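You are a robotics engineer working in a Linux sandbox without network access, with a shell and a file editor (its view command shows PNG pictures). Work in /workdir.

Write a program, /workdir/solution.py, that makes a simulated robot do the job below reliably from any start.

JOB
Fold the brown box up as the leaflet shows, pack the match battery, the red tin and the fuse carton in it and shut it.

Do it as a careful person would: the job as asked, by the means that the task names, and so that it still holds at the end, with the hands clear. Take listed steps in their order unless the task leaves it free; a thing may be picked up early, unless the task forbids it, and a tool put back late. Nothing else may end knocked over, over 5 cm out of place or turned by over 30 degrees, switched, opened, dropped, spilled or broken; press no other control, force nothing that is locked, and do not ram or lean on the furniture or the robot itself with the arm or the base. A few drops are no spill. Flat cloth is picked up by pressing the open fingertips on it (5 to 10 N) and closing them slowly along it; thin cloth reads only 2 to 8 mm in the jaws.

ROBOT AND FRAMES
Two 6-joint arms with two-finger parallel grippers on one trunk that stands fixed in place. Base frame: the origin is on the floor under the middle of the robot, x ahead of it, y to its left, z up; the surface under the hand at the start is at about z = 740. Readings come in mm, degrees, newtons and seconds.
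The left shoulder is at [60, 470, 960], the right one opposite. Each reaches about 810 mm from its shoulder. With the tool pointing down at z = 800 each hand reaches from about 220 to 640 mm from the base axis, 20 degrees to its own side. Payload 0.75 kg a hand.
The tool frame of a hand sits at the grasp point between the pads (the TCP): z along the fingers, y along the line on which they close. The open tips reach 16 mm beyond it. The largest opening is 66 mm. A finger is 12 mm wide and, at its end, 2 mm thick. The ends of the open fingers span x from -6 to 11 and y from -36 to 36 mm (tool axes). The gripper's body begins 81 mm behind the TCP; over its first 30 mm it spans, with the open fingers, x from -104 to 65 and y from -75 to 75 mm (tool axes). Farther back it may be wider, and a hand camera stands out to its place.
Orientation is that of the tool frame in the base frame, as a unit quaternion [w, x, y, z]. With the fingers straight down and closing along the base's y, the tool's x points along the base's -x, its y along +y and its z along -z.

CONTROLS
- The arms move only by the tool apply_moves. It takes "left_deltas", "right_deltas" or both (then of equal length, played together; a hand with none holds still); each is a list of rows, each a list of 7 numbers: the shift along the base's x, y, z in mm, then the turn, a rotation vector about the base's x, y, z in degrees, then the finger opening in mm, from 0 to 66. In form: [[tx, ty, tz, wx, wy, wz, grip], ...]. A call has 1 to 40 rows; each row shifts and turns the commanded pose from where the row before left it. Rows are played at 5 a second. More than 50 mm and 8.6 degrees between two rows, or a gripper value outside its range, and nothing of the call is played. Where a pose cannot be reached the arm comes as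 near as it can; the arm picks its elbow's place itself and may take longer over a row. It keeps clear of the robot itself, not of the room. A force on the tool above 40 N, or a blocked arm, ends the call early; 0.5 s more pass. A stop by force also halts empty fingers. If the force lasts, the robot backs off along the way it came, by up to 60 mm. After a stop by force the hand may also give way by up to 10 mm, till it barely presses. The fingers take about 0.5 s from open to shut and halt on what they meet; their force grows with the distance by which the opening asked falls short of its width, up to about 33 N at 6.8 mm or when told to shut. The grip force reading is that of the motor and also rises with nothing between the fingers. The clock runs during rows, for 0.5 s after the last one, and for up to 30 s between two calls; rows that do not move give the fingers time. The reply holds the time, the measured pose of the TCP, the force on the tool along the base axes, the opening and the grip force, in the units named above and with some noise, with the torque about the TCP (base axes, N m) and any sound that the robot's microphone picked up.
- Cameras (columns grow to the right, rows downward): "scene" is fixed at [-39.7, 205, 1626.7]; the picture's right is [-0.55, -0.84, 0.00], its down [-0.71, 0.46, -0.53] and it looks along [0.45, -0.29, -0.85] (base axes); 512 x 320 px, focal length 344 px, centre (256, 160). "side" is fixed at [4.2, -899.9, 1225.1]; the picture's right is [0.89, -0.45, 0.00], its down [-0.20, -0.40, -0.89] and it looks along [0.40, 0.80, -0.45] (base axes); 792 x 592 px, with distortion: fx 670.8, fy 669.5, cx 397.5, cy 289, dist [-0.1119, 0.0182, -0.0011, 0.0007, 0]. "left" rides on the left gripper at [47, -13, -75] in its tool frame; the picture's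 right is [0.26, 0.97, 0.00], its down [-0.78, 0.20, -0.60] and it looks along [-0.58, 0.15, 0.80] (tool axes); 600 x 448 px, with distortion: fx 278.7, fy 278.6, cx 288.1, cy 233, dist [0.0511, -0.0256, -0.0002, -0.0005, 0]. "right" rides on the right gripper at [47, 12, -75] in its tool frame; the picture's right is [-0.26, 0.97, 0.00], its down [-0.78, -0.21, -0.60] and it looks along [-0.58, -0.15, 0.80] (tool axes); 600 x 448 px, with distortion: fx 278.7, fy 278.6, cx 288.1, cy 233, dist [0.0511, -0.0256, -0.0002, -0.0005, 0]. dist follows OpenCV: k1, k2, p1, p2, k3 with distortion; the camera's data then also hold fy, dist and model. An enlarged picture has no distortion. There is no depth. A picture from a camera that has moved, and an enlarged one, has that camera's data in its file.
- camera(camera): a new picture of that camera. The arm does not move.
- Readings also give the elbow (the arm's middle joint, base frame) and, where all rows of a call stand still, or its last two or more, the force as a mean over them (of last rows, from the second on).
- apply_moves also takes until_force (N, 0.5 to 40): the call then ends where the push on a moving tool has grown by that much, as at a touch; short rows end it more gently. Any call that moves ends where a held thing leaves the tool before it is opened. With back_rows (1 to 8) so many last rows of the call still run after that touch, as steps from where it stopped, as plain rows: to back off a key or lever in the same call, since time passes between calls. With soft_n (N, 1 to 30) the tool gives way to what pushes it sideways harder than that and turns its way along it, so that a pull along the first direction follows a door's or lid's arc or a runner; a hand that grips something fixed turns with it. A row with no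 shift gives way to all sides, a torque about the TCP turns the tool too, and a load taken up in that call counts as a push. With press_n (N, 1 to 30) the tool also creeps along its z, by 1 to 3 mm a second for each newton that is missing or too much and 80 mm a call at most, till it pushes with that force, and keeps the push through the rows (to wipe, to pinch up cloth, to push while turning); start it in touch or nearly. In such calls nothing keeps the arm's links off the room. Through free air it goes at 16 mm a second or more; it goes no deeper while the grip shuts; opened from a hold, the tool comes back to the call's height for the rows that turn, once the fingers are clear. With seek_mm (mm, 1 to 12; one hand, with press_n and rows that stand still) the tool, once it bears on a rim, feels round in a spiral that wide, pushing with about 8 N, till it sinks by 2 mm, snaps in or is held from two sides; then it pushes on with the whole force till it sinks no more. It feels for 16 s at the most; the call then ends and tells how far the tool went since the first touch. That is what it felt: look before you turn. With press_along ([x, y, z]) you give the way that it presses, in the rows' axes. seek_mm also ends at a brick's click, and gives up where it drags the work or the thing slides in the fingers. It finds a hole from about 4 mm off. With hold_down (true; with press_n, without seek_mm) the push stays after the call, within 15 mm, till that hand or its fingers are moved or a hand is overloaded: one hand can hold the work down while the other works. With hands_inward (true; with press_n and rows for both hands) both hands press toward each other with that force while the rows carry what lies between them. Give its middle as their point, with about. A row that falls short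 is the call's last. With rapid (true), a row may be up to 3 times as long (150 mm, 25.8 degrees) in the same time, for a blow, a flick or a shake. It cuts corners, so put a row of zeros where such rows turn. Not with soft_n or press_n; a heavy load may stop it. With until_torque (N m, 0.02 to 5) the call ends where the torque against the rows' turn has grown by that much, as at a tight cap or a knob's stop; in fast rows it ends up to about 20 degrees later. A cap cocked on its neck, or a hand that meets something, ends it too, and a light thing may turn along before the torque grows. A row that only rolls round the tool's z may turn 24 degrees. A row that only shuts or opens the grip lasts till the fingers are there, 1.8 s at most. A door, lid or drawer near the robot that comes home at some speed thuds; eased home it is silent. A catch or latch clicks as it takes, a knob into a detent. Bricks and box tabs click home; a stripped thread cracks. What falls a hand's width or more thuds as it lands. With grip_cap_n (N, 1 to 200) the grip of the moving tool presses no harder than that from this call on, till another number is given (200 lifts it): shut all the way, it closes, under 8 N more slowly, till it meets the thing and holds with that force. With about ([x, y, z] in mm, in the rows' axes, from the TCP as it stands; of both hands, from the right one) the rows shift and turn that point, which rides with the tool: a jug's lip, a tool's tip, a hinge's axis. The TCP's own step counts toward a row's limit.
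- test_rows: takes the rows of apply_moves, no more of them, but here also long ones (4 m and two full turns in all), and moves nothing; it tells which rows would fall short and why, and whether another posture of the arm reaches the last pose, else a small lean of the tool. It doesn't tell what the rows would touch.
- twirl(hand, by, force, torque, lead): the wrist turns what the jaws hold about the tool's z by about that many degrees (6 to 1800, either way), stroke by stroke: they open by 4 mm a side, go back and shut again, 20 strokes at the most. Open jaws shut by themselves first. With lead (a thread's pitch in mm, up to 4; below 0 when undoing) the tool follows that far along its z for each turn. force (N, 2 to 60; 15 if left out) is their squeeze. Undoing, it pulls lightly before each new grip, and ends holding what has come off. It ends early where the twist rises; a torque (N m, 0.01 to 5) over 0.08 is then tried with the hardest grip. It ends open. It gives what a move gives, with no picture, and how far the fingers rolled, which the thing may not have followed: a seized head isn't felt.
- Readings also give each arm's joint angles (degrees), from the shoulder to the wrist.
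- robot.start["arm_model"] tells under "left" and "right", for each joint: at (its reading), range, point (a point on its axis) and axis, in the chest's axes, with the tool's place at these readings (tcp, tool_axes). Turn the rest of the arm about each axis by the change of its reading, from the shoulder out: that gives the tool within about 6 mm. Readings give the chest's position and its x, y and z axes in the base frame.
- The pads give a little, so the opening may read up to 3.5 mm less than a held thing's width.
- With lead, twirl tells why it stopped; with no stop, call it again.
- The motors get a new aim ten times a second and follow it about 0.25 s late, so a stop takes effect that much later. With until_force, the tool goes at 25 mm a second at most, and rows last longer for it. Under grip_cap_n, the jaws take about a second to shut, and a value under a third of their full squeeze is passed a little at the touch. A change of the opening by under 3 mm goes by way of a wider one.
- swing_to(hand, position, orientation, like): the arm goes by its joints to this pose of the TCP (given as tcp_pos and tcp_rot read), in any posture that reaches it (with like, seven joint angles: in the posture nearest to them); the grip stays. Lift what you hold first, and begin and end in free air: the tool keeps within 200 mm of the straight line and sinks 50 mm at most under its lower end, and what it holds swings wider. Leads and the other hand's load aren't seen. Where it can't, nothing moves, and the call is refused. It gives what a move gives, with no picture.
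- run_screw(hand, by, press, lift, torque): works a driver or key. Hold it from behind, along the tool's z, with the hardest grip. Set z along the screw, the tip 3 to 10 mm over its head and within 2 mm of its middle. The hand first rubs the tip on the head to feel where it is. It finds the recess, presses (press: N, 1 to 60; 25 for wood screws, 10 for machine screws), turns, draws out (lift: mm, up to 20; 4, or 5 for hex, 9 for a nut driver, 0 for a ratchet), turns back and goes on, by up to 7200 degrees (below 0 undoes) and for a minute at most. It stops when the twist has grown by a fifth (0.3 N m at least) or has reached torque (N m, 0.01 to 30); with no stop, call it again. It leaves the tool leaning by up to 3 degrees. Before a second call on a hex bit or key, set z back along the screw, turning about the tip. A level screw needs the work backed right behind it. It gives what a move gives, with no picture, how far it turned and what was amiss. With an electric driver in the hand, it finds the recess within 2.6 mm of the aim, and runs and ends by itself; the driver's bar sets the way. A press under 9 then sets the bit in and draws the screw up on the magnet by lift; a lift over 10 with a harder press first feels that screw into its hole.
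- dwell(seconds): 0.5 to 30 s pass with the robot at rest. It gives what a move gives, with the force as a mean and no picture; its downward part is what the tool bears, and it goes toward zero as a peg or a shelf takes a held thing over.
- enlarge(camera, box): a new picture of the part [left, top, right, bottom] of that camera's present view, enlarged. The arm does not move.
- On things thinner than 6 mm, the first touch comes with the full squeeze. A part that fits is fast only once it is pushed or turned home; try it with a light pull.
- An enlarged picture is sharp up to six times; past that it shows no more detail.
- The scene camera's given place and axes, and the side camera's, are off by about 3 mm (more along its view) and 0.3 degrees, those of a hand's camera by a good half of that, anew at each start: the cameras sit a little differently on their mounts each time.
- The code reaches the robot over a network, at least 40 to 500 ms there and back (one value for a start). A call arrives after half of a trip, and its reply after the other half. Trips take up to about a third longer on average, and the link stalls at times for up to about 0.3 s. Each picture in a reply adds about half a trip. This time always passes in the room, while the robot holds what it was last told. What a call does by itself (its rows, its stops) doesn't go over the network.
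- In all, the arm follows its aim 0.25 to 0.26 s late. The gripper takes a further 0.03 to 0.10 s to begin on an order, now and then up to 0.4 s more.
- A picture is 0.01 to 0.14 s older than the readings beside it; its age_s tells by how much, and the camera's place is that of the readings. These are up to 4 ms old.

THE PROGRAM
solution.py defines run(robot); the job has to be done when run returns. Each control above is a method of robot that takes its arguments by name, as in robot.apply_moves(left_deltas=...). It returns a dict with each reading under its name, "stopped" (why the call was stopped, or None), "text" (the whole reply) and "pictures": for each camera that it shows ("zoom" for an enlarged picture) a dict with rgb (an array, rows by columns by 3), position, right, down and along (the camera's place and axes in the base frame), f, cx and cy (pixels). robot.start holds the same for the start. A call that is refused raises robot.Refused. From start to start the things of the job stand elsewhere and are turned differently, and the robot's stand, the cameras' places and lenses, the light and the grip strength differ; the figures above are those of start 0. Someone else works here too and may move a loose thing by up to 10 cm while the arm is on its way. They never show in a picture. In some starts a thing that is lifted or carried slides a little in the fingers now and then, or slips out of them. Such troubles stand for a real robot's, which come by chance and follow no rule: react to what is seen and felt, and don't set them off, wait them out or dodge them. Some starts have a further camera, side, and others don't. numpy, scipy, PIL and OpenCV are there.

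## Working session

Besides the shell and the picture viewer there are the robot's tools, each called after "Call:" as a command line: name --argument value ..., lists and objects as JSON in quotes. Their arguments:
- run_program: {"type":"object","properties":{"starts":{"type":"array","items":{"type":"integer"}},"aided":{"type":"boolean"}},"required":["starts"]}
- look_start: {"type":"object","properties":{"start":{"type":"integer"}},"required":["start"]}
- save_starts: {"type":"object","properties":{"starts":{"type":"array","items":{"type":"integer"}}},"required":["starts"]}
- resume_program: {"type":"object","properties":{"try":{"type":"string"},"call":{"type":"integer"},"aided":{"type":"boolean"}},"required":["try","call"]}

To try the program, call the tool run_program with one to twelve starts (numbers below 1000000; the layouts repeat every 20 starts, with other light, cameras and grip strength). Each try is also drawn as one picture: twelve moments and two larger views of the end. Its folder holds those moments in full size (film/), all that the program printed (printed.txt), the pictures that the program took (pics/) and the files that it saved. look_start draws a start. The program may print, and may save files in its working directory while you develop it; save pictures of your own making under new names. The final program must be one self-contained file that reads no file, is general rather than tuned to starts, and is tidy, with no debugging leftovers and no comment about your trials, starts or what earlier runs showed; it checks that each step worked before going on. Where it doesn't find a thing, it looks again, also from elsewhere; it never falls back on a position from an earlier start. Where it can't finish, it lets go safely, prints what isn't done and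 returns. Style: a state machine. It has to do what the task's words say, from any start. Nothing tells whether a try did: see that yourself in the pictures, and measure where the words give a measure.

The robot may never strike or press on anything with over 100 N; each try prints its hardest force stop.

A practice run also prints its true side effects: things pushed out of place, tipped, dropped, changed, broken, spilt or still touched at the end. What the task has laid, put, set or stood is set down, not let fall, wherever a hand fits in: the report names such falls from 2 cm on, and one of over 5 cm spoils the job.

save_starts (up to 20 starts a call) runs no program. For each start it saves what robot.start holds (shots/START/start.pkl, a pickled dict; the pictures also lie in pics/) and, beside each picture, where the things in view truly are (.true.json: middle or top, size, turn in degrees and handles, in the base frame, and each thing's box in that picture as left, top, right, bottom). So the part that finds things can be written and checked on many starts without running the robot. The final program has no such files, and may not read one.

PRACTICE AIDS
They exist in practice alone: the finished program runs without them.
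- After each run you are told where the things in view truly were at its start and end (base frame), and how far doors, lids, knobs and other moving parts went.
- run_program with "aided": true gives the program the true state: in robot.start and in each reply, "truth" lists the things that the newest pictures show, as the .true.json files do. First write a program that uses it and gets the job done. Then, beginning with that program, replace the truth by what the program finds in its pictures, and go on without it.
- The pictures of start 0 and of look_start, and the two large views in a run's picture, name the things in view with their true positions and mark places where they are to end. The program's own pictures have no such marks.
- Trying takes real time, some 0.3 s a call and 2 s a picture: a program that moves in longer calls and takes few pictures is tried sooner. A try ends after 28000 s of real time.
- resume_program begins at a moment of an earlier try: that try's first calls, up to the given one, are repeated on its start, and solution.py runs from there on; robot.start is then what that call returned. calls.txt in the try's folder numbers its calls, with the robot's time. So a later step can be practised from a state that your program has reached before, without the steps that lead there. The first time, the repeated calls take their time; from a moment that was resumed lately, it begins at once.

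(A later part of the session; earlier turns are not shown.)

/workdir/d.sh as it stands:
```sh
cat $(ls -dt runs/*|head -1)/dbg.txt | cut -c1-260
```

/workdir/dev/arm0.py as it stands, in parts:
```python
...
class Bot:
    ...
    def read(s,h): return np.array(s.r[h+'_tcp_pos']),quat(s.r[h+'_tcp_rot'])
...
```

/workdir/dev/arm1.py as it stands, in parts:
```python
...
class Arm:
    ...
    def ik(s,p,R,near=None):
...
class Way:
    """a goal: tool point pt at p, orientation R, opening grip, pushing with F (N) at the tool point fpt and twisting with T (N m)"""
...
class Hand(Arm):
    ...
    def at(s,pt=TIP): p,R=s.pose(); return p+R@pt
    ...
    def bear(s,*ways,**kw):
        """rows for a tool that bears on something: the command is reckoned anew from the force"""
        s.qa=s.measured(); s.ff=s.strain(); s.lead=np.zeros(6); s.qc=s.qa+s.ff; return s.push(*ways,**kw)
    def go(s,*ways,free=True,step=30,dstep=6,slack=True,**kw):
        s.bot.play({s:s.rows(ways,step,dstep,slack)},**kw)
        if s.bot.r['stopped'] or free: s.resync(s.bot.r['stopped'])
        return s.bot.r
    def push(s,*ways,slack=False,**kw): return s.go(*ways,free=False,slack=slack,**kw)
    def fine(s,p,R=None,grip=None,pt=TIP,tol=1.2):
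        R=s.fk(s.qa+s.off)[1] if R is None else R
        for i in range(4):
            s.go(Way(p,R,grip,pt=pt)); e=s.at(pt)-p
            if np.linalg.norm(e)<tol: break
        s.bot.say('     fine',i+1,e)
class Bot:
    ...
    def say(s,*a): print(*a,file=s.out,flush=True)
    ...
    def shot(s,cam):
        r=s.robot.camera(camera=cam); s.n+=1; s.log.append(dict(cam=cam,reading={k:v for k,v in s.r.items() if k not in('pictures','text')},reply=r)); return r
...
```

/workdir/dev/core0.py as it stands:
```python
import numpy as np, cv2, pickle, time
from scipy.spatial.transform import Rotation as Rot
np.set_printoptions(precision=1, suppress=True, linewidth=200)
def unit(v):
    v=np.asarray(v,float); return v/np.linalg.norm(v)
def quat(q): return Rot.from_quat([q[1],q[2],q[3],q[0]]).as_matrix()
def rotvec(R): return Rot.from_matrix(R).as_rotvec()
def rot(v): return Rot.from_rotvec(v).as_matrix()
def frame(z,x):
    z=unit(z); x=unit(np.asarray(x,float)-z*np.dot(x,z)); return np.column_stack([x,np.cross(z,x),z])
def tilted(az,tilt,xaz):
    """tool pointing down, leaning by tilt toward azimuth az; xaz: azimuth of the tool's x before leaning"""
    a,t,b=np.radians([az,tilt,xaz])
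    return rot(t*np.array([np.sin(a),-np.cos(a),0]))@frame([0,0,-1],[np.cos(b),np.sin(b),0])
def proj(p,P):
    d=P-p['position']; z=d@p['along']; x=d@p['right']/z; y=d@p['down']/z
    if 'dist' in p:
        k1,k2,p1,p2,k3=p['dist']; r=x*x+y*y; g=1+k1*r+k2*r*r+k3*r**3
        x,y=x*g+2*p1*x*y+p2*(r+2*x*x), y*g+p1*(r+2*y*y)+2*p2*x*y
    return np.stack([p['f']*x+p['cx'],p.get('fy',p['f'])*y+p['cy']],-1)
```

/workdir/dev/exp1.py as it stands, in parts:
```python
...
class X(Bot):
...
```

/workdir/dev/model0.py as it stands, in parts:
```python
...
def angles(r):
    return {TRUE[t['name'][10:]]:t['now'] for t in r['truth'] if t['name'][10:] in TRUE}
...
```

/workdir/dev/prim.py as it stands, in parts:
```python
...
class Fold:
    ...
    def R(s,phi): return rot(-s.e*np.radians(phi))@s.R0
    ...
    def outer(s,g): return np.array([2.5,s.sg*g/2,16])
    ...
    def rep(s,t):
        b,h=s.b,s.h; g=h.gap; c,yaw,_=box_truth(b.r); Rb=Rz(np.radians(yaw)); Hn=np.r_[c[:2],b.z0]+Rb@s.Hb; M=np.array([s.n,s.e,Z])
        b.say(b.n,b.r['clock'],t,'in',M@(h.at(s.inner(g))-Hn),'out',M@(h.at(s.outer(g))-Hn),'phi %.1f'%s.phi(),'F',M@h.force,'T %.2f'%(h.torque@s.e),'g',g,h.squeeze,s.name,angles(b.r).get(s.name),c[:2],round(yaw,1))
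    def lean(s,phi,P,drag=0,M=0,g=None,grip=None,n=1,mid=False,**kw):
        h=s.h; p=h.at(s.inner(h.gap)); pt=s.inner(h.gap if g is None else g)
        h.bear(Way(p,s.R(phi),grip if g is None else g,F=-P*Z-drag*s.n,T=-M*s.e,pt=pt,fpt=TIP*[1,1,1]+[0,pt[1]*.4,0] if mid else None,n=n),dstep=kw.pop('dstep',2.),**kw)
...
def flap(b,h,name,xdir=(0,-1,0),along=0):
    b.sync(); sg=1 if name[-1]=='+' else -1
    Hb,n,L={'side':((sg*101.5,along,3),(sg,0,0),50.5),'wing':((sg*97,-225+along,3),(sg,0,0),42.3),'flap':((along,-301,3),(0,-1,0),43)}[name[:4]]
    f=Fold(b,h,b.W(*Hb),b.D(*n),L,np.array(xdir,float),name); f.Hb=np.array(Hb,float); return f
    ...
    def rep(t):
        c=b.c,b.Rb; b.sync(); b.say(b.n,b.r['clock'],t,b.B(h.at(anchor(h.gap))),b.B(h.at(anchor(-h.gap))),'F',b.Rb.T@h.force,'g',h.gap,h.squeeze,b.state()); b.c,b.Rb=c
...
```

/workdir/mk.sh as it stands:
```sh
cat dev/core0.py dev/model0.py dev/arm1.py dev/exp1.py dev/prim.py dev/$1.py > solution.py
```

```bash
cd /workdir; cat > dev/e16.py <<'E'
def attempt(b,h,name,xdir,cap,D):
    f=flap(b,h,name,xdir); rest=angles(b.r).get(name,0); b.say('==',name,'rest',rest,'cap',cap)
    reach=f.L*np.cos(np.radians(rest)); g=min(66,reach+16); phi=-np.degrees(3/g)-.6; p=f.H+(reach+5)*f.n-3*Z
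    h.go(Way(p+45*Z,f.R(phi),g,pt=f.outer(g)),grip_cap_n=200); h.fine(p+7*Z,f.R(phi),pt=f.outer(g))
    h.push(Way(p,pt=f.outer(g)),Way(F=-22*Z,n=2)); f.rep('press')
    h.bear(Way(h.at(),f.R(phi),F=-24*Z,n=2)); f.rep('press')
    h.push(Way(grip=0,F=-24*Z),grip_cap_n=9); f.rep('close')
    g0=h.gap; f.lean(phi+1.5,26,drag=D*.6,M=.1,grip_cap_n=cap); f.rep('shift')
    for t in(4,8,11,14,17,21,26,32,40):
        f.lean(t,26,drag=D,M=.4,dstep=1.5); f.rep('roll')
        if h.gap<g0-15 or h.squeeze<4: break
    else: f.lean(20,20,dstep=4); f.lean(0,20,dstep=4)
    p=h.at(); h.push(Way(p+4*Z)); h.go(Way(p+45*Z,grip=max(h.gap+6,20)),grip_cap_n=200); b.shot('scene'); b.r=b.robot.dwell(seconds=1); f.rep('rest')
    return angles(b.r).get(name,0)
def run(robot):
    b=X(robot,15); h=b.R
    b.L.go(Way([300,400,1000],tilted(0,0,180)))
    h.go(Way([320,-300,850],tilted(0,0,0),66),dstep=8)
    for name,xdir,cap,D in(('flap',(1,0,0),21,7),('wing+',(0,-1,0),18,6),('side+',(0,-1,0),14,3)):
        for k in range(3):
            if attempt(b,h,name,xdir,cap,D)>12: break
E
sh mk.sh e16; python3 - <<'E'
import pickle
exec(open('/workdir/dev/core0.py').read());exec(open('/workdir/dev/model0.py').read());exec(open('/workdir/dev/arm1.py').read())
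A=Arm('right')
for xaz in(180,90,0,-90): print(xaz,A.ik(np.array([320,-300,850.]),tilted(0,0,xaz)))
E
```

```text
180 [ 33.2   5.8 126.7   0.   47.5  33.2]
90 [ 33.2   5.8 126.7   0.   47.5 123.2]
0 [  33.2    5.8  126.7    0.    47.5 -146.8]
-90 [ 33.2   5.8 126.7   0.   47.5 -56.8]
```

```bash
cd /workdir; sed -i "s/tilted(0,0,0),66),dstep=8/tilted(0,0,180),66),dstep=8/; s/('flap',(1,0,0),21,7)/('flap',(-1,0,0),21,7)/" dev/e16.py; sh mk.sh e16
```

```text
(no output)
```

Call:
run_program --starts '[15]' --aided true

```text
start 15: the program crashed; ended at 132 s after 83 calls; force stops 0; side effects: none; picture: runs/033_start15/film.png
truly, at the start (base frame, mm): brown box middle [316.0, -6.0, 741.0], turned 174.0 degrees; match battery middle [346.0, 224.0, 749.0], turned -81.0 degrees; brown box inside top [316.0, -8.0, 743.0], turned 174.0 degrees; red tin middle [516.0, 372.0, 751.0], turned 127.0 degrees; fuse carton middle [517.0, 255.0, 750.0], turned 170.0 degrees; brown box right side middle [189.0, 7.0, 741.0], turned to 0.0 degrees (shut 90.0, open 0.0); brown box front wall middle [327.0, 106.0, 741.0], turned to -0.0 degrees (shut 90.0, open 0.0); brown box back wall middle [304.0, -118.0, 741.0], turned to -0.0 degrees (shut 90.0, open 0.0); brown box wall top middle [330.0, 134.0, 741.0], turned to -0.0 degrees (shut 90.0, open 0.0); brown box right front ear middle [201.0, 119.0, 741.0], turned to -0.0 degrees (shut 90.0, open 0.0); brown box right back ear middle [178.0, -104.0, 741.0], turned to 0.0 degrees (shut 90.0, open 0.0); brown box left side middle [442.0, -19.0, 741.0], turned to 0.0 degrees (shut 90.0, open 0.0); brown box inner wall middle [333.0, 163.0, 741.0], turned to -0.0 degrees (shut 90.0, open 0.0);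 brown box left front ear middle [453.0, 93.0, 741.0], turned to -0.0 degrees (shut 90.0, open 0.0); brown box left back ear middle [431.0, -130.0, 741.0], turned to 0.0 degrees (shut 90.0, open 0.0); brown box lid middle [294.0, -224.0, 741.0], turned to 0.0 degrees (shut 90.0, open 0.0)
truly, at the end (base frame, mm): brown box middle [322.0, 5.0, 741.0], turned 174.0 degrees; match battery middle [349.0, 226.0, 749.0], turned -83.0 degrees; brown box inside top [322.0, 4.0, 743.0], turned 174.0 degrees; red tin middle [516.0, 372.0, 751.0], turned 127.0 degrees; fuse carton middle [517.0, 255.0, 750.0], turned 170.0 degrees; brown box left side middle [449.0, -8.0, 743.0], turned to 4.3 degrees (shut 90.0, open 0.0); brown box left front ear middle [460.0, 104.0, 743.0], turned to 0.1 degrees (shut 90.0, open 0.0); brown box left back ear middle [437.0, -119.0, 743.0], turned to 0.1 degrees (shut 90.0, open 0.0); brown box front wall middle [334.0, 117.0, 742.0], turned to 0.2 degrees (shut 90.0, open 0.0); brown box back wall middle [310.0, -106.0, 742.0], turned to 0.0 degrees (shut 90.0, open 0.0); brown box wall top middle [337.0, 146.0, 742.0], turned to 0.0 degrees (shut 90.0, open 0.0); brown box inner wall middle [340.0, 174.0, 742.0], turned to 0.0 degrees (shut 90.0, open 0.0); brown box left lid wing middle [414.0, -228.0, 747.0], turned to 17.4 degrees (shut 90.0, open 0.0); brown box right side middle [196.0, 18.0, 742.0], turned to 0.0 degrees (shut 90.0, open 0.0); brown box lid middle [299.0, -213.0, 742.0], turned to -0.0 degrees (shut 90.0, open 0.0); brown box right front ear middle [208.0, 130.0, 742.0], turned to 0.1 degrees (shut 90.0, open 0.0)
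truly, parts that move: brown box right side turns from 90 (shut) to 0 (open) degrees: 0 at the start, 0 to 0 on the way, 0 at the end; brown box front wall turns from 90 (shut) to 0 (open) degrees: -0 at the start, -0 to 0.3 on the way, 0.2 at the end; brown box back wall turns from 90 (shut) to 0 (open) degrees: -0 at the start, -0.1 to 0.2 on the way, 0 at the end; brown box wall top turns from 90 (shut) to 0 (open) degrees: -0 at the start, -0 to -0 on the way, 0 at the end; brown box right front ear turns from 90 (shut) to 0 (open) degrees: -0 at the start, -0 to 0.1 on the way, 0.1 at the end; brown box right back ear turns from 90 (shut) to 0 (open) degrees: 0 at the start, 0 to 0.1 on the way, 0.1 at the end; brown box left side turns from 90 (shut) to 0 (open) degrees: 0 at the start, 0 to 19.5 on the way, 4.3 at the end; brown box inner wall turns from 90 (shut) to 0 (open) degrees: -0 at the start, -0 to -0 on the way, 0 at the end
Traceback (most recent call last):
  File "solution.py", line 269, in run
    if attempt(b,h,name,xdir,cap,D)>12: break
       ~~~~~~~^^^^^^^^^^^^^^^^^^^^^
  File "solution.py", line 252, in attempt
    h.go(Way(p+45*Z,f.R(phi),g,pt=f.outer(g)),grip_cap_n=200); h.fine(p+7*Z,f.R(phi),pt=f.outer(g))
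    ~~~~^^^^^^^^^^^^^^^^^^^^^^^^^^^^^^^^^^^^^^^^^^^^^^^^^^^^^
  File "solution.py", line 121, in go
    s.bot.play({s:s.rows(ways,step,dstep,slack)},**kw)
                  ~~~~~~^^^^^^^^^^^^^^^^^^^^^^^
  File "solution.py", line 102, in rows
    assert q is not None,('reach',s.name,pi)
           ^^^^^^^^^^^^^
AssertionError: ('reach', 'right', array([446.4,  -5.6, 800.9]))
```

```bash
cd /workdir; sh d.sh
```

```text
== flap rest 0.0 cap 21
     fine 4 [ 2.5  2.1 -0.6]
8 10.2 press in [-13.3  -0.4   1.8] out [47.6  0.4 -2.2] phi -3.8 F [-0.6  1.1 15.6] T -0.52 g 59.0 0.1 flap 0.0 [316.  -6.] -6.0
9 11.3 press in [-12.8  -0.4   1.5] out [47.6  0.3 -2.3] phi -3.5 F [-0.  -0.7 19.4] T -0.45 g 58.5 0.1 flap 0.0 [316.  -6.] -6.0
10 16.9 close in [-5.5 -1.2  0.5] out [41.4 -1.1 -2.1] phi -3.1 F [ 3.3  0.5 22.4] T 0.47 g 45.0 7.9 flap 0.3 [317.  -9.] -6.0
11 18.2 shift in [-5.5 -1.2  0.4] out [41.3 -1.1 -1.3] phi -2.2 F [ 4.1 -3.7 24.6] T 0.64 g 44.8 18.7 flap 1.2 [317.  -9.] -6.0
12 19.9 roll in [-5.3 -1.4  0.4] out [41.1 -1.3  3.4] phi 3.6 F [ 6.8  2.  22.1] T 0.62 g 44.5 17.9 flap 7.6 [317.  -9.] -6.0
13 21.1 roll in [-5.8 -1.2  0.1] out [40.2 -1.2  6.5] phi 8.0 F [ 7.8 -0.3 26.8] T 0.75 g 44.4 17.3 flap 12.2 [317.  -9.] -6.0
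14 22.8 roll in [-2.  -1.5  0.3] out [40.3 -1.2  8.8] phi 11.4 F [ 7.6  0.6 24.4] T 0.65 g 41.1 17.4 flap 15.0 [317.  -9.] -6.0
15 24.4 roll in [-1.9 -1.5  0. ] out [39.6 -1.2 10.3] phi 13.9 F [ 5.9  0.5 23.4] T 0.66 g 40.7 19.4 flap 17.4 [317.  -9.] -6.0
16 25.6 roll in [-1.9 -1.3 -0. ] out [39.1 -1.  12.3] phi 16.7 F [ 7.4  0.5 27.2] T 0.70 g 40.8 18.8 flap 20.1 [317.  -9.] -6.0
17 26.8 roll in [-1.8 -1.4  0. ] out [37.9 -1.2 15.4] phi 21.2 F [ 5.   1.5 24.1] T 0.60 g 40.6 18.0 flap 24.5 [317.  -9.] -6.0
18 28.3 roll in [-1.6 -1.3  0.2] out [36.3 -1.  18.6] phi 26.0 F [ 9.2 -0.  27.9] T 0.58 g 40.2 17.5 flap 29.1 [317.  -9.] -6.0
19 30.4 roll in [-1.9 -1.3  0.1] out [33.7 -1.1 22.5] phi 32.3 F [ 7.8 -0.6 26. ] T 0.55 g 40.1 19.5 flap 35.3 [317.  -9.] -6.0
20 32.2 roll in [-2.  -1.4  0. ] out [30.4 -1.2 26.9] phi 39.6 F [ 6.3  1.4 28.6] T 0.47 g 40.1 18.9 flap 42.8 [317.  -9.] -6.0
25 40.0 rest in [13.  -1.5 44.6] out [46.6 -1.5 44.3] phi -0.5 F [-0.  -0.5 -4.9] T 0.09 g 31.6 0.0 flap 12.7 [318.   2.] -6.0
== wing+ rest 0.2 cap 18
     fine 3 [ 0.1 -0.1 -0.6]
30 47.9 press in [-12.3  -0.3   0.2] out [47.8 -0.1 -3.1] phi -3.1 F [ 1.7  1.8 17.7] T -0.36 g 58.2 0.1 wing+ 0.2 [318.   2.] -6.0
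31 49.0 press in [-12.3  -0.3   0.1] out [47.8 -0.1 -3.2] phi -3.1 F [-3.2 -0.9 19.4] T -0.59 g 58.2 0.1 wing+ 0.2 [318.   2.] -6.0
32 54.6 close in [-9.8  0.3 -0.3] out [42.6  0.6 -3.3] phi -3.3 F [-1.2 -1.  20.3] T 0.03 g 50.5 6.6 wing+ 0.2 [320.   1.] -6.0
33 56.0 shift in [-9.6  0.3 -0.5] out [42.3  0.5 -2.6] phi -2.3 F [ 7.5  4.  25.8] T 0.82 g 49.9 15.9 wing+ 1.2 [320.   1.] -6.0
34 58.1 roll in [-9.5  0.3 -0.4] out [42.   0.6  3.1] phi 4.0 F [ 4.4 -1.  27.4] T 0.99 g 49.7 16.3 wing+ 8.7 [320.   1.] -6.0
35 59.5 roll in [-9.6  0.3 -0.4] out [41.4  0.5  6.7] phi 7.9 F [ 5.1  0.8 23.4] T 0.82 g 49.5 16.2 wing+ 13.3 [320.   1.] -6.0
36 60.8 roll in [-9.5  0.4 -0.4] out [40.3  0.7  9.4] phi 11.2 F [ 6.8  1.6 25.5] T 0.81 g 48.8 15.9 wing+ 17.2 [320.   1.] -6.0
37 62.3 roll in [-9.5  0.6 -0.3] out [39.9  0.8 12. ] phi 14.0 F [ 3.7 -0.8 29.1] T 0.99 g 48.9 16.1 wing+ 20.7 [320.   1.] -6.0
38 64.0 roll in [-9.6  0.6 -0.3] out [38.8  0.9 14.9] phi 17.3 F [ 8.7  1.4 22.8] T 0.40 g 48.7 16.2 wing+ 24.5 [320.   1.] -6.0
39 66.8 roll in [-2.7 -1.2 -0.5] out [-0.7 -1.1  0.3] phi 19.9 F [ 1.9  0.1 11.9] T -0.11 g 0.2 6.4 wing+ 6.8 [320.   0.] -5.0
42 70.4 rest in [-2.5  0.2 37.8] out [17.9  0.9 45.7] phi 21.2 F [-0.3  0.6 -4.5] T -0.05 g 19.9 0.0 wing+ 6.8 [316.   2.] -6.0
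== wing+ rest 6.8 cap 18
     fine 1 [-0.4 -0.1  0.2]
45 74.3 press in [-13.9  -1.3   0.8] out [45.9 -0.9 -2.9] phi -3.5 F [-1.8 -1.6 17.1] T -0.30 g 58.0 0.1 wing+ 6.8 [316.   2.] -6.0
46 75.4 press in [-13.9  -1.3   0.5] out [46.  -0.9 -3. ] phi -3.4 F [ 3.2  2.3 22.1] T -0.60 g 58.0 0.0 wing+ 6.8 [316.   2.] -6.0
47 81.0 close in [-10.5  -1.   -0. ] out [41.5 -0.5 -2.9] phi -3.1 F [ 5.   2.7 20.7] T 0.25 g 50.1 5.8 wing+ 6.8 [318.   1.] -6.0
48 82.3 shift in [-10.4  -1.   -0.2] out [41.3 -0.5 -2.4] phi -2.4 F [ 4.4  2.  29.3] T 0.91 g 49.7 16.6 wing+ 7.7 [318.   1.] -6.0
49 84.5 roll in [-10.7  -0.9  -0.3] out [40.5 -0.4  3.2] phi 4.0 F [ 5.7  1.4 22.7] T 0.73 g 49.3 16.0 wing+ 15.5 [318.   1.] -6.0
50 86.0 roll in [-10.4  -0.6  -0. ] out [40.2 -0.2  7.2] phi 8.1 F [ 7.1  0.7 24.7] T 0.79 g 49.1 16.7 wing+ 20.5 [318.   1.] -6.0
51 87.0 roll in [-10.4  -0.6  -0.2] out [39.5 -0.3  9.2] phi 10.8 F [ 5.5  0.6 24.7] T 0.79 g 48.8 15.5 wing+ 23.7 [318.   1.] -6.0
52 88.2 roll in [-10.6  -0.8  -0.3] out [38.4 -0.4 12. ] phi 14.1 F [ 6.7  0.8 27.6] T 0.82 g 48.5 15.5 wing+ 27.8 [318.   1.] -6.0
53 89.8 roll in [-10.5  -0.6  -0.5] out [37.3 -0.2 14.3] phi 17.2 F [ 4.5 -0.1 25.9] T 0.72 g 48.0 15.9 wing+ 31.5 [318.   1.] -6.0
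54 91.7 roll in [-2.2 -0.9 -0.2] out [36.7 -0.9 15.2] phi 21.5 F [ 6.4 -1.  17.7] T 0.23 g 39.8 15.9 wing+ 31.8 [315.   2.] -6.0
55 93.2 roll in [-2.4 -1.2 -0.5] out [35.1 -1.3 17.7] phi 25.9 F [ 5.4  0.6 29.6] T 0.64 g 39.7 15.8 wing+ 36.2 [315.   2.] -6.0
56 94.8 roll in [-2.9 -0.9 -0.4] out [32.6 -1.  21.5] phi 31.6 F [ 6.4  0.6 19.3] T 0.35 g 39.7 15.6 wing+ 42.0 [315.   2.] -6.0
57 97.1 roll in [-3.2 -1.3 -0.3] out [28.2 -1.4 26.3] phi 40.3 F [ 7.   1.1 25.3] T 0.34 g 39.2 16.4 wing+ 50.8 [315.   2.] -6.0
62 105.2 rest in [ 4.6 -3.7 38.5] out [42.4 -3.2 37.8] phi -1.1 F [ 1.9  1.8 -4.4] T -0.14 g 35.8 0.0 wing+ 17.4 [313.   4.] -7.0
== side+ rest 0.1 cap 14
RANGE right [ 50.   70.5  23.8   1.4  87.4 -29.2]
RANGE right [ 49.9  71.8  24.1   1.9  85.7 -29.2]
   >> right hand out of reach, approached as far as the arm can: row 2 (row 2: joint 2 at its end (1 is at the shoulder); short by 8.0 mm and 0.0 degrees)
RANGE right [ 49.9  71.8  24.1   1.9  85.7 -29.2]
RANGE right [ 49.9  71.8  24.1   1.9  85.7 -29.2]
RANGE right [ 49.9  71.8  24.1   1.9  85.7 -29.2]
   >> right hand out of reach, approached as far as the arm can: row 1 (row 1: joint 2 at its end (1 is at the shoulder); short by 6.0 mm and 0.0 degrees)
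     fine 4 [-1.6 -1.8 -3.8]
RANGE right [ 49.9  73.   23.1   1.9  85.8 -29.3]
RANGE right [ 49.9  73.   23.1   1.9  85.8 -29.3]
RANGE right [ 49.9  73.   23.1   1.9  85.8 -29.3]
   >> right hand out of reach, approached as far as the arm can: row 2 (row 2: joint 2 at its end (1 is at the shoulder); short by 7.0 mm and 1.0 degrees)
68 112.1 press in [-12.7  -1.5   0. ] out [54.6 -1.8 -3.1] phi -2.6 F [ 6.8 10.5  5.8] T -0.03 g 65.4 0.1 side+ 0.1 [313.   4.] -7.0
RANGE right [ 49.9  70.7  27.9   1.7  82.9 -29.2]
RANGE right [ 49.9  71.2  26.8   1.9  83.7 -29.4]
69 113.2 press in [-12.7  -1.6  -0.1] out [54.6 -1.8 -3.2] phi -2.6 F [ 4.   8.1 15.3] T 0.14 g 65.4 0.0 side+ 0.1 [313.   4.] -7.0
RANGE right [ 49.9  71.2  26.8   1.9  83.7 -29.4]
70 118.8 close in [-12.5  -0.9  -0. ] out [49.9 -0.8 -3. ] phi -2.8 F [-3.8 -5.3 12.8] T 0.02 g 60.4 5.9 side+ -0.0 [315.   3.] -7.0
   >> right hand out of reach, approached as far as the arm can: row 1 (row 1: joint 2 at its end (1 is at the shoulder); short by 23.0 mm and 3.0 degrees)
71 120.1 shift in [-12.4  -1.   -0.1] out [49.7 -0.9 -3. ] phi -2.6 F [ 6.   9.  15.2] T 0.64 g 60.2 12.3 side+ 0.1 [315.   3.] -7.0
72 122.3 roll in [-12.5  -0.8  -0.4] out [49.2 -0.7  3.4] phi 3.5 F [ 0.7 -0.8 22.8] T 0.92 g 59.8 13.0 side+ 7.5 [315.   3.] -7.0
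73 123.5 roll in [-12.5  -1.   -0.2] out [48.4 -0.9  8.4] phi 8.1 F [ 7.8  6.5 23.1] T 0.97 g 59.5 11.9 side+ 12.8 [315.   3.] -7.0
74 125.1 roll in [-13.7  -0.9  -0.4] out [46.5 -0.6 11.8] phi 11.5 F [ 2.6  0.8 27.3] T 1.20 g 59.4 12.9 side+ 16.9 [316.   3.] -7.0
75 126.1 roll in [-13.3  -0.7  -0. ] out [46.1 -0.5 14.4] phi 13.7 F [ 3.7  1.2 24.2] T 1.05 g 59.1 12.4 side+ 19.5 [316.   3.] -7.0
76 128.0 roll in [-12.9   0.6  -0.3] out [22.8  1.4 10.7] phi 17.1 F [ 0.3 -0.7 25. ] T 0.51 g 35.4 0.0 side+ 4.3 [319.   4.] -7.0
79 131.7 rest in [-10.1   2.3  39.1] out [15.   2.7 47.1] phi 17.7 F [-0.3  0.5 -4. ] T -0.05 g 24.4 0.1 side+ 4.3 [322.   5.] -6.0
== side+ rest 4.3 cap 14
```

```bash
mkdir -p /workdir/src; cd /workdir/src
cat > a_geom.py <<'E'
"""Fold the brown box, pack the battery, the tin and the carton in it, and shut it.

Lengths are in mm, angles in degrees and forces in N, in the base frame unless told otherwise.
"""
from dataclasses import dataclass, field

import cv2
import numpy as np
from scipy import ndimage
from scipy.optimize import least_squares
from scipy.spatial.transform import Rotation

X, Y, Z = np.eye(3)


class Trouble(Exception):
    """A step that cannot be finished."""


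# ---------------------------------------------------------------- geometry

def vec(*values):
    return np.array(values, float)


def norm(v):
    return float(np.linalg.norm(v))


def unit(v):
    return np.asarray(v, float) / norm(v)


def cos(angle):
    return np.cos(np.radians(angle))


def sin(angle):
    return np.sin(np.radians(angle))


def atan2(y, x):
    return np.degrees(np.arctan2(y, x))


def wrap(angle, period=360):
    return (angle + period / 2) % period - period / 2


def turn_by(rotation_vector):
    return cv2.Rodrigues(np.radians(np.asarray(rotation_vector, float)))[0]


def turn_vector(matrix):
    return Rotation.from_matrix(matrix).as_rotvec(degrees=True)


def about_z(angle):
    c, s = cos(angle), sin(angle)
    return np.array([[c, -s, 0], [s, c, 0], [0, 0, 1]])


def about_y(angle):
    c, s = cos(angle), sin(angle)
    return np.array([[c, 0, s], [0, 1, 0], [-s, 0, c]])


def level(azimuth):
    return vec(cos(azimuth), sin(azimuth), 0)


def upright(x_axis):
    """The tool pointing straight down, with its x along x_axis."""
    x = unit(np.asarray(x_axis, float) * [1, 1, 0])
    return np.column_stack([x, np.cross(-Z, x), -Z])


def leaning(turn, toward, angle):
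    """The tool at `turn`, tipped so that its fingers point by `angle` toward a level direction."""
    return turn_by(angle * np.cross(unit(toward), Z)) @ turn

E
cat > b_blank.py <<'E'

# ---------------------------------------------------------------- the blank
# Box frame: u across the box, v toward its front wall, w up from the table.

CARD = 3.0


def mirrored(outline):
    return [(-u, v) for u, v in outline[::-1]]


def symmetric(half):
    return half + mirrored(half)


@dataclass
class Panel:
    parent: str
    pivot: tuple      # a point of its crease on the flat blank
    outward: tuple    # the way that it extends from the crease
    outline: list

    @property
    def length(self):
        return float(np.max((np.array(self.outline) - self.pivot) @ self.outward))


SIDE = [(101.5, -83), (152, -83), (152, 83), (101.5, 83)]
FRONT_EAR = [(104.5, 83), (150, 83), (150, 124), (140.3, 143.5), (104.5, 143.5)]
BACK_EAR = [(104.5, -83), (104.5, -141), (140.3, -141), (150, -121.5), (150, -83)]
WING = [(97, -295), (139.3, -277.5), (139.3, -190.5), (131, -174), (124, -162), (114, -151),
        (104, -144.5), (97, -143.5)]
PANELS = {
    "base": Panel(None, (0, 0), (0, 1), symmetric([(101.5, -86.5), (101.5, 86.5)])),
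    "far side": Panel("base", (101.5, 0), (1, 0), SIDE),
    "near side": Panel("base", (-101.5, 0), (-1, 0), mirrored(SIDE)),
    "far front ear": Panel("far side", (127, 83), (0, 1), FRONT_EAR),
    "near front ear": Panel("near side", (-127, 83), (0, 1), mirrored(FRONT_EAR)),
    "far back ear": Panel("far side", (127, -83), (0, -1), BACK_EAR),
    "near back ear": Panel("near side", (-127, -83), (0, -1), mirrored(BACK_EAR)),
    "front": Panel("base", (0, 86.5), (0, 1), symmetric([(102.5, 86.5), (102.5, 137.5)])),
    "top": Panel("front", (0, 137.5), (0, 1), symmetric([(98.5, 137.5), (98.5, 144.4)])),
    "inner": Panel("top", (0, 144.4), (0, 1), symmetric(
        [(98.5, 144.4), (95.7, 194), (73.5, 194), (71.5, 197.3), (41, 197.3), (39, 194)])),
    "back": Panel("base", (0, -86.5), (0, -1), symmetric([(101.5, -137.6), (101.5, -86.5)])),
    "lid": Panel("back", (0, -137.6), (0, -1), symmetric([(97, -301), (97, -137.6)])),
    "far wing": Panel("lid", (97, -232), (1, 0), WING),
    "near wing": Panel("lid", (-97, -232), (-1, 0), mirrored(WING)),
    "flap": Panel("lid", (0, -301), (0, -1), symmetric([(80, -344), (91.5, -301)])),
}


@dataclass
class Box:
    centre: np.ndarray    # the middle of the base's underside
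    yaw: float
    angle: dict = field(default_factory=lambda: dict.fromkeys(PANELS, 0.0))

    def way(self, u, v, w=0):
        return about_z(self.yaw) @ vec(u, v, w)

    def at(self, u, v, w=0):
        return self.centre + self.way(u, v, w)

    def local(self, point):
        return (point - self.centre) @ about_z(self.yaw)

    def moved(self, centre, yaw):
        return Box(vec(*centre[:2], self.centre[2]), yaw, dict(self.angle))

    def frames(self):
        """For each panel the turn and shift that take the flat blank's points to their places."""
        frames = {"base": (about_z(self.yaw), self.centre)}
        for name, panel in PANELS.items():
            if panel.parent:
                turn, shift = frames[panel.parent]
                pivot = vec(*panel.pivot, CARD / 2)
                fold = turn_by(self.angle[name] * vec(panel.outward[1], -panel.outward[0], 0))
                frames[name] = turn @ fold, shift + turn @ (pivot - fold @ pivot)
        return frames

    def on(self, name, u, v, w=CARD / 2):
        turn, shift = self.frames()[name]
        return shift + turn @ vec(u, v, w)

    def corners(self):
        """The corners of every panel."""
        return {name: shift + np.array([(u, v, CARD / 2) for u, v in PANELS[name].outline]) @ turn.T
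                for name, (turn, shift) in self.frames().items()}

E
cat > c_arm.py <<'E'

# ---------------------------------------------------------------- arms

JOINTS = [0, 1, 3, 4, 5, 6]                               # the readings that belong to real joints
JOINT_RANGE = vec([-175, 175], [-104, 69], [2, 178], [-175, 175], [-105, 124], [-172, 172])
JOINT_SLACK = vec(.15, .65, .42, .2, .3, .22)             # how far friction lets a joint trail
JOINT_STIFFNESS = vec(90, 330, 300, 35, 150, 10)          # N m per radian
UPPER_ARM, FOREARM, WRIST = vec(59.55, 0, 300), 300.0, 200.0
TIP = vec(2.5, 0, 16)                                     # between the fingertips, in tool axes
OPEN = 66.0
FULL_GRIP = 200


@dataclass
class Goal:
    """The tool's point `tool` at `point`; what is left out stays as it is.

    The tool then pushes with `force` at its point `bearing` and twists with `torque` (N m).
    """
    point: np.ndarray = None
    turn: np.ndarray = None
    grip: float = None
    force: np.ndarray = (0, 0, 0)
    torque: np.ndarray = (0, 0, 0)
    tool: np.ndarray = tuple(TIP)
    bearing: np.ndarray = None
    rows: int = 1


class Arm:
    """Kinematics and elasticity of one arm."""

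    def __init__(self, name, model, chest):
        self.name = name
        self.sign = 1 if name == "right" else -1
        self.shoulder = chest + vec(*model["point"][0][:2], 0)

    def chain(self, q):
        """The tool's place and turn, and a point and the axis of each joint."""
        s = self.sign
        waist = about_z(s * q[0])
        elbow = self.shoulder + waist @ about_y(q[1]) @ UPPER_ARM
        forearm = waist @ about_y(q[1] + q[2])
        wrist = elbow + FOREARM * forearm[:, 2]
        rolled = forearm @ about_z(s * q[3])
        turn = rolled @ about_y(q[4]) @ about_z(s * q[5])
        points = np.array([self.shoulder, self.shoulder, elbow, wrist, wrist, wrist])
        axes = np.array([s * Z, waist[:, 1], waist[:, 1], s * forearm[:, 2], rolled[:, 1],
                         s * turn[:, 2]])
        return wrist + WRIST * turn[:, 2], turn, points, axes

    def forward(self, q):
        return self.chain(q)[:2]

    def inverse(self, place, turn):
        """The joint angles for a pose of the TCP, or None where it is too far."""
        d = place - WRIST * turn[:, 2] - self.shoulder
        upper, crook = norm(UPPER_ARM), atan2(UPPER_ARM[0], UPPER_ARM[2])
        c = (d @ d - upper ** 2 - FOREARM ** 2) / (2 * upper * FOREARM)
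        if abs(c) > 1:
            return None
        bend, waist = np.degrees(np.arccos(c)), atan2(d[1], d[0])
        lift = (atan2(norm(d[:2]), d[2]) - crook
                - atan2(FOREARM * sin(bend), upper + FOREARM * cos(bend)))
        m = (about_z(waist) @ about_y(lift + bend + crook)).T @ turn
        return vec(self.sign * waist, lift, bend + crook, self.sign * atan2(m[1, 2], m[0, 2]),
                   atan2(norm(m[:2, 2]), m[2, 2]), self.sign * atan2(m[2, 1], -m[2, 0]))

    def give(self, q, point, force, torque):
        """By how much the joints' aims must lead to push and twist like this at a point."""
        _, _, points, axes = self.chain(q)
        moments = np.cross((point - points) / 1000, force) + torque
        return np.degrees((axes * moments).sum(1) / JOINT_STIFFNESS)


class Hand(Arm):
    """Moves one arm, allowing for its joints' offsets, softness and friction."""

    def __init__(self, link, name):
        start = link.robot.start
        super().__init__(name, start["arm_model"][name], vec(*start["chest position"]).round(-1))
        self.link = link
        self.offsets = np.zeros(6)        # true joint angles less their readings
        self.grip = min(OPEN, self.gap)
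        self.run = np.zeros(6)            # each joint's last travel in one direction
        self.aim = self.strain = self.lead = self.command = None
        self.reckon(self.load())

    def reading(self, what):
        return self.link.reply[f"{self.name}_{what}"]

    @property
    def gap(self):
        return self.reading("finger_gap")

    @property
    def squeeze(self):
        return self.reading("gripper_force")

    @property
    def force(self):
        return vec(*self.reading("force"))

    @property
    def read_pose(self):
        w, x, y, z = self.reading("tcp_rot")
        return vec(*self.reading("tcp_pos")), Rotation.from_quat([x, y, z, w]).as_matrix()

    @property
    def joints(self):
        read = vec(*self.reading("joint angles"))[JOINTS]
        finer = self.inverse(*self.read_pose)
        return finer if finer is not None and abs(finer - read).max() < 1.5 else read

    @property
    def pose(self):
        return self.forward(self.joints + self.offsets)

    def at(self, tool=TIP):
        place, turn = self.pose
        return place + turn @ tool

    def load(self):
        """How far the joints' aims lead them, going by the force reading."""
        q = self.joints
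        return self.give(q, self.forward(q)[0], -self.force, -vec(*self.reading("torque")))

    def reckon(self, lead, strain=0):
        """Take the arm to be where it reads, its aim leading by friction and strain."""
        self.aim, self.lead, self.strain = self.joints, lead + np.zeros(6), strain + np.zeros(6)
        self.command = self.aim + self.lead + self.strain

    def reaches(self, point, turn, margin=3, tool=TIP):
        q = self.inverse(point - turn @ tool, turn)
        if q is None:
            return False
        q = q - self.offsets
        return bool(np.all((q > JOINT_RANGE[:, 0] + margin) & (q < JOINT_RANGE[:, 1] - margin)))

    def steps(self, goal, step, swing):
        """True joint angles on the way to a goal; wide turns go by the joints, within their ranges."""
        q0 = self.aim + self.offsets
        place, turn0 = self.forward(q0)
        point0 = place + turn0 @ goal.tool
        point1 = point0 if goal.point is None else goal.point
        turn1 = turn0 if goal.turn is None else goal.turn
        q1 = self.inverse(point1 - turn1 @ goal.tool, turn1)
        if q1 is None:
            raise Trouble(f"the {self.name} hand cannot reach {np.round(point1)}")
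        change = turn_vector(turn1 @ turn0.T)
        wide = abs(q1[5] - q0[5]) > 100
        angle = max(norm(change), abs(q1[5] - q0[5]) if wide else 0)
        count = int(max(goal.rows, np.ceil(norm(point1 - point0) / step), np.ceil(angle / swing)))
        for part in np.arange(1, count + 1) / count:
            between = q0 + (q1 - q0) * part
            turn = self.forward(between)[1] if wide else turn_by(change * part) @ turn0
            q = self.inverse(point0 + (point1 - point0) * part - turn @ goal.tool, turn)
            yield part, between if q is None else q

    def rows(self, goals, step, swing, friction):
        rows = []
        place, turn = self.forward(self.command)
        self.run = np.zeros(6)
        for goal in goals:
            self.grip = self.grip if goal.grip is None else float(np.clip(goal.grip, 0, OPEN))
            bearing = goal.tool if goal.bearing is None else goal.bearing
            strain0, lead0 = self.strain, self.lead
            for part, q in list(self.steps(goal, step, swing)):
                tcp, axes = self.forward(q)
                wanted = self.give(q, tcp + axes @ bearing, vec(*goal.force), vec(*goal.torque))
                strain, aim = strain0 + (wanted - strain0) * part, q - self.offsets
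                change = aim + strain - self.aim - self.strain
                self.run = np.where(self.run * change < 0, change, self.run + change)
                if friction:
                    self.lead = np.clip(self.lead + 8 * change,
                                        np.minimum(-JOINT_SLACK, .7 * self.lead),
                                        np.maximum(JOINT_SLACK, .7 * self.lead))
                else:
                    self.lead = lead0 * (1 - part)
                self.aim, self.strain, self.command = aim, strain, aim + strain + self.lead
                next_place, next_turn = self.forward(self.command)
                shift, change = next_place - place, turn_vector(next_turn @ turn.T)
                count = int(max(1, np.ceil(norm(shift) / 49), np.ceil(norm(change) / 8.5)))
                rows += [[*(shift / count).tolist(), *(change / count).tolist(), self.grip]] * count
                place, turn = next_place, next_turn
        return rows

    def push(self, *goals, step=30, swing=6, friction=False, **options):
        """Go on from the last goal, in touch with something. Tells whether all rows ran."""
        done = self.link.play(self, self.rows(goals, step, swing, friction), **options)
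        if not done:
            self.reckon(self.load())
        return done

    def bear(self, *goals, **options):
        """Like push, but from where the tool is and with the force that it feels now."""
        self.reckon(0, self.load())
        return self.push(*goals, **options)

    def move(self, *goals, **options):
        """Move through free air."""
        done = self.push(*goals, friction=True, **options)
        if done:
            trailing = np.clip(self.command - self.joints, -JOINT_SLACK, JOINT_SLACK)
            self.reckon(np.where(abs(self.run) > 3 * JOINT_SLACK, JOINT_SLACK * np.sign(self.run),
                                 trailing))
        return done

    def settle(self, point, turn, tool=TIP, within=1.5):
        """Move through free air, and correct until the tool is there."""
        for _ in range(4):
            self.move(Goal(point, turn, tool=tool))
            if norm(self.at(tool) - point) < within:
                break

    def stay(self, seconds):
        self.link.reply = self.link.robot.dwell(seconds=seconds)


class Link:
    """The robot and its newest readings."""

    def __init__(self, robot):
        self.robot = robot
        self.reply = robot.start
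        self.left, self.right = Hand(self, "left"), Hand(self, "right")

    def play(self, hand, rows, **options):
        for first in range(0, len(rows), 40):
            self.reply = self.robot.apply_moves(
                **{f"{hand.name}_deltas": rows[first:first + 40]}, **options)
            if self.reply["stopped"]:
                return False
        return True

E
cd /workdir; python3 - <<'E'
import pickle,numpy as np
for k in (0,5,15):
    S=pickle.load(open(f'shots/{k}/start.pkl','rb'))
    print([x for x in S.keys()] if k==0 else '', S['chest position'],S['chest axes'],S['arm_model']['right']['point'][:2],S['arm_model']['left']['point'][:2])
print(S['arm_model']['right'])
E
grep -h ">>" runs/02[5-9]*/dbg.txt | cut -c1-200 | sed 's/[0-9.]\+/N/g' | sort | uniq -c | sort -rn | head
```

```text
['stopped', 'text', 'clock', 'left_tcp_pos', 'left_tcp_rot', 'left_force', 'left_torque', 'left_finger_gap', 'left_gripper_force', 'left_joint angles', 'left_elbow', 'right_tcp_pos', 'right_tcp_rot', 'right_force', 'right_torque', 'right_finger_gap', 'right_gripper_force', 'right_joint angles', 'right_elbow', 'chest position', 'chest axes', 'pictures', 'arm_model'] [0.2, -0.1, 960.0] [[1.0, -0.0002, 0.0], [0.0002, 1.0, 0.0], [0.0, 0.0, 1.0]] [[60.0, -470.0, -48.1], [60.0, -470.0, 0.0]] [[60.0, 470.0, -48.0], [60.0, 470.0, 0.0]]
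 [0.0, -0.0, 960.2] [[1.0, -0.0002, 0.0], [0.0002, 1.0, 0.0], [0.0, 0.0, 1.0]] [[60.0, -470.0, -48.1], [60.0, -470.0, 0.0]] [[60.0, 470.0, -48.0], [60.0, 470.0, 0.0]]
 [0.1, -0.1, 960.1] [[1.0, 0.0, 0.0], [0.0, 1.0, 0.0], [0.0, 0.0, 1.0]] [[60.0, -470.0, -48.1], [60.0, -470.0, 0.0]] [[60.0, 470.0, -48.0], [60.0, 470.0, 0.0]]
{'at': [64.38, 37.77, 0.0, 55.57, 0.09, 87.73, 64.12], 'range': [[-175.0, 175.0], [-104.0, 70.0], [0.0, 0.0], [2.0, 178.0], [-175.0, 175.0], [-105.0, 126.0], [-175.0, 175.0]], 'point': [[60.0, -470.0, -48.1], [60.0, -470.0, 0.0], [60.0, -470.0, 0.0], [159.8, -261.9, 200.7], [246.1, -81.8, 189.0], [289.3, 8.2, 183.2], [288.3, 6.5, 78.5]], 'axis': [[0.0, 0.0, 1.0], [-0.9017, 0.4324, 0.0], [0.0, 0.0, 0.0], [-0.9017, 0.4324, 0.0], [0.4317, 0.9001, -0.0582], [-0.9016, 0.4325, 0.0015], [-0.0094, -0.0161, -0.9998]], 'slides': [False, False, False, False, False, False, False], 'tcp': [287.5, 4.9, -16.5], 'tool_axes': [[-1.0, -0.0035, 0.0087], [-0.0037, 0.9999, -0.0161], [-0.0086, -0.0161, -0.9998]]}
    188    >> stops so far: N, the hardest at N N
      4    >> stops so far: N, the hardest at N N | stopped in row N (right hand): the force on the tool passed its limit at N N (the readings are from after the stop); the commanded pose is now the measure
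      2    >> right hand out of reach, approached as far as the arm can: row N (row N: the arm would meet the robot's body; short by N mm and N degrees)
```

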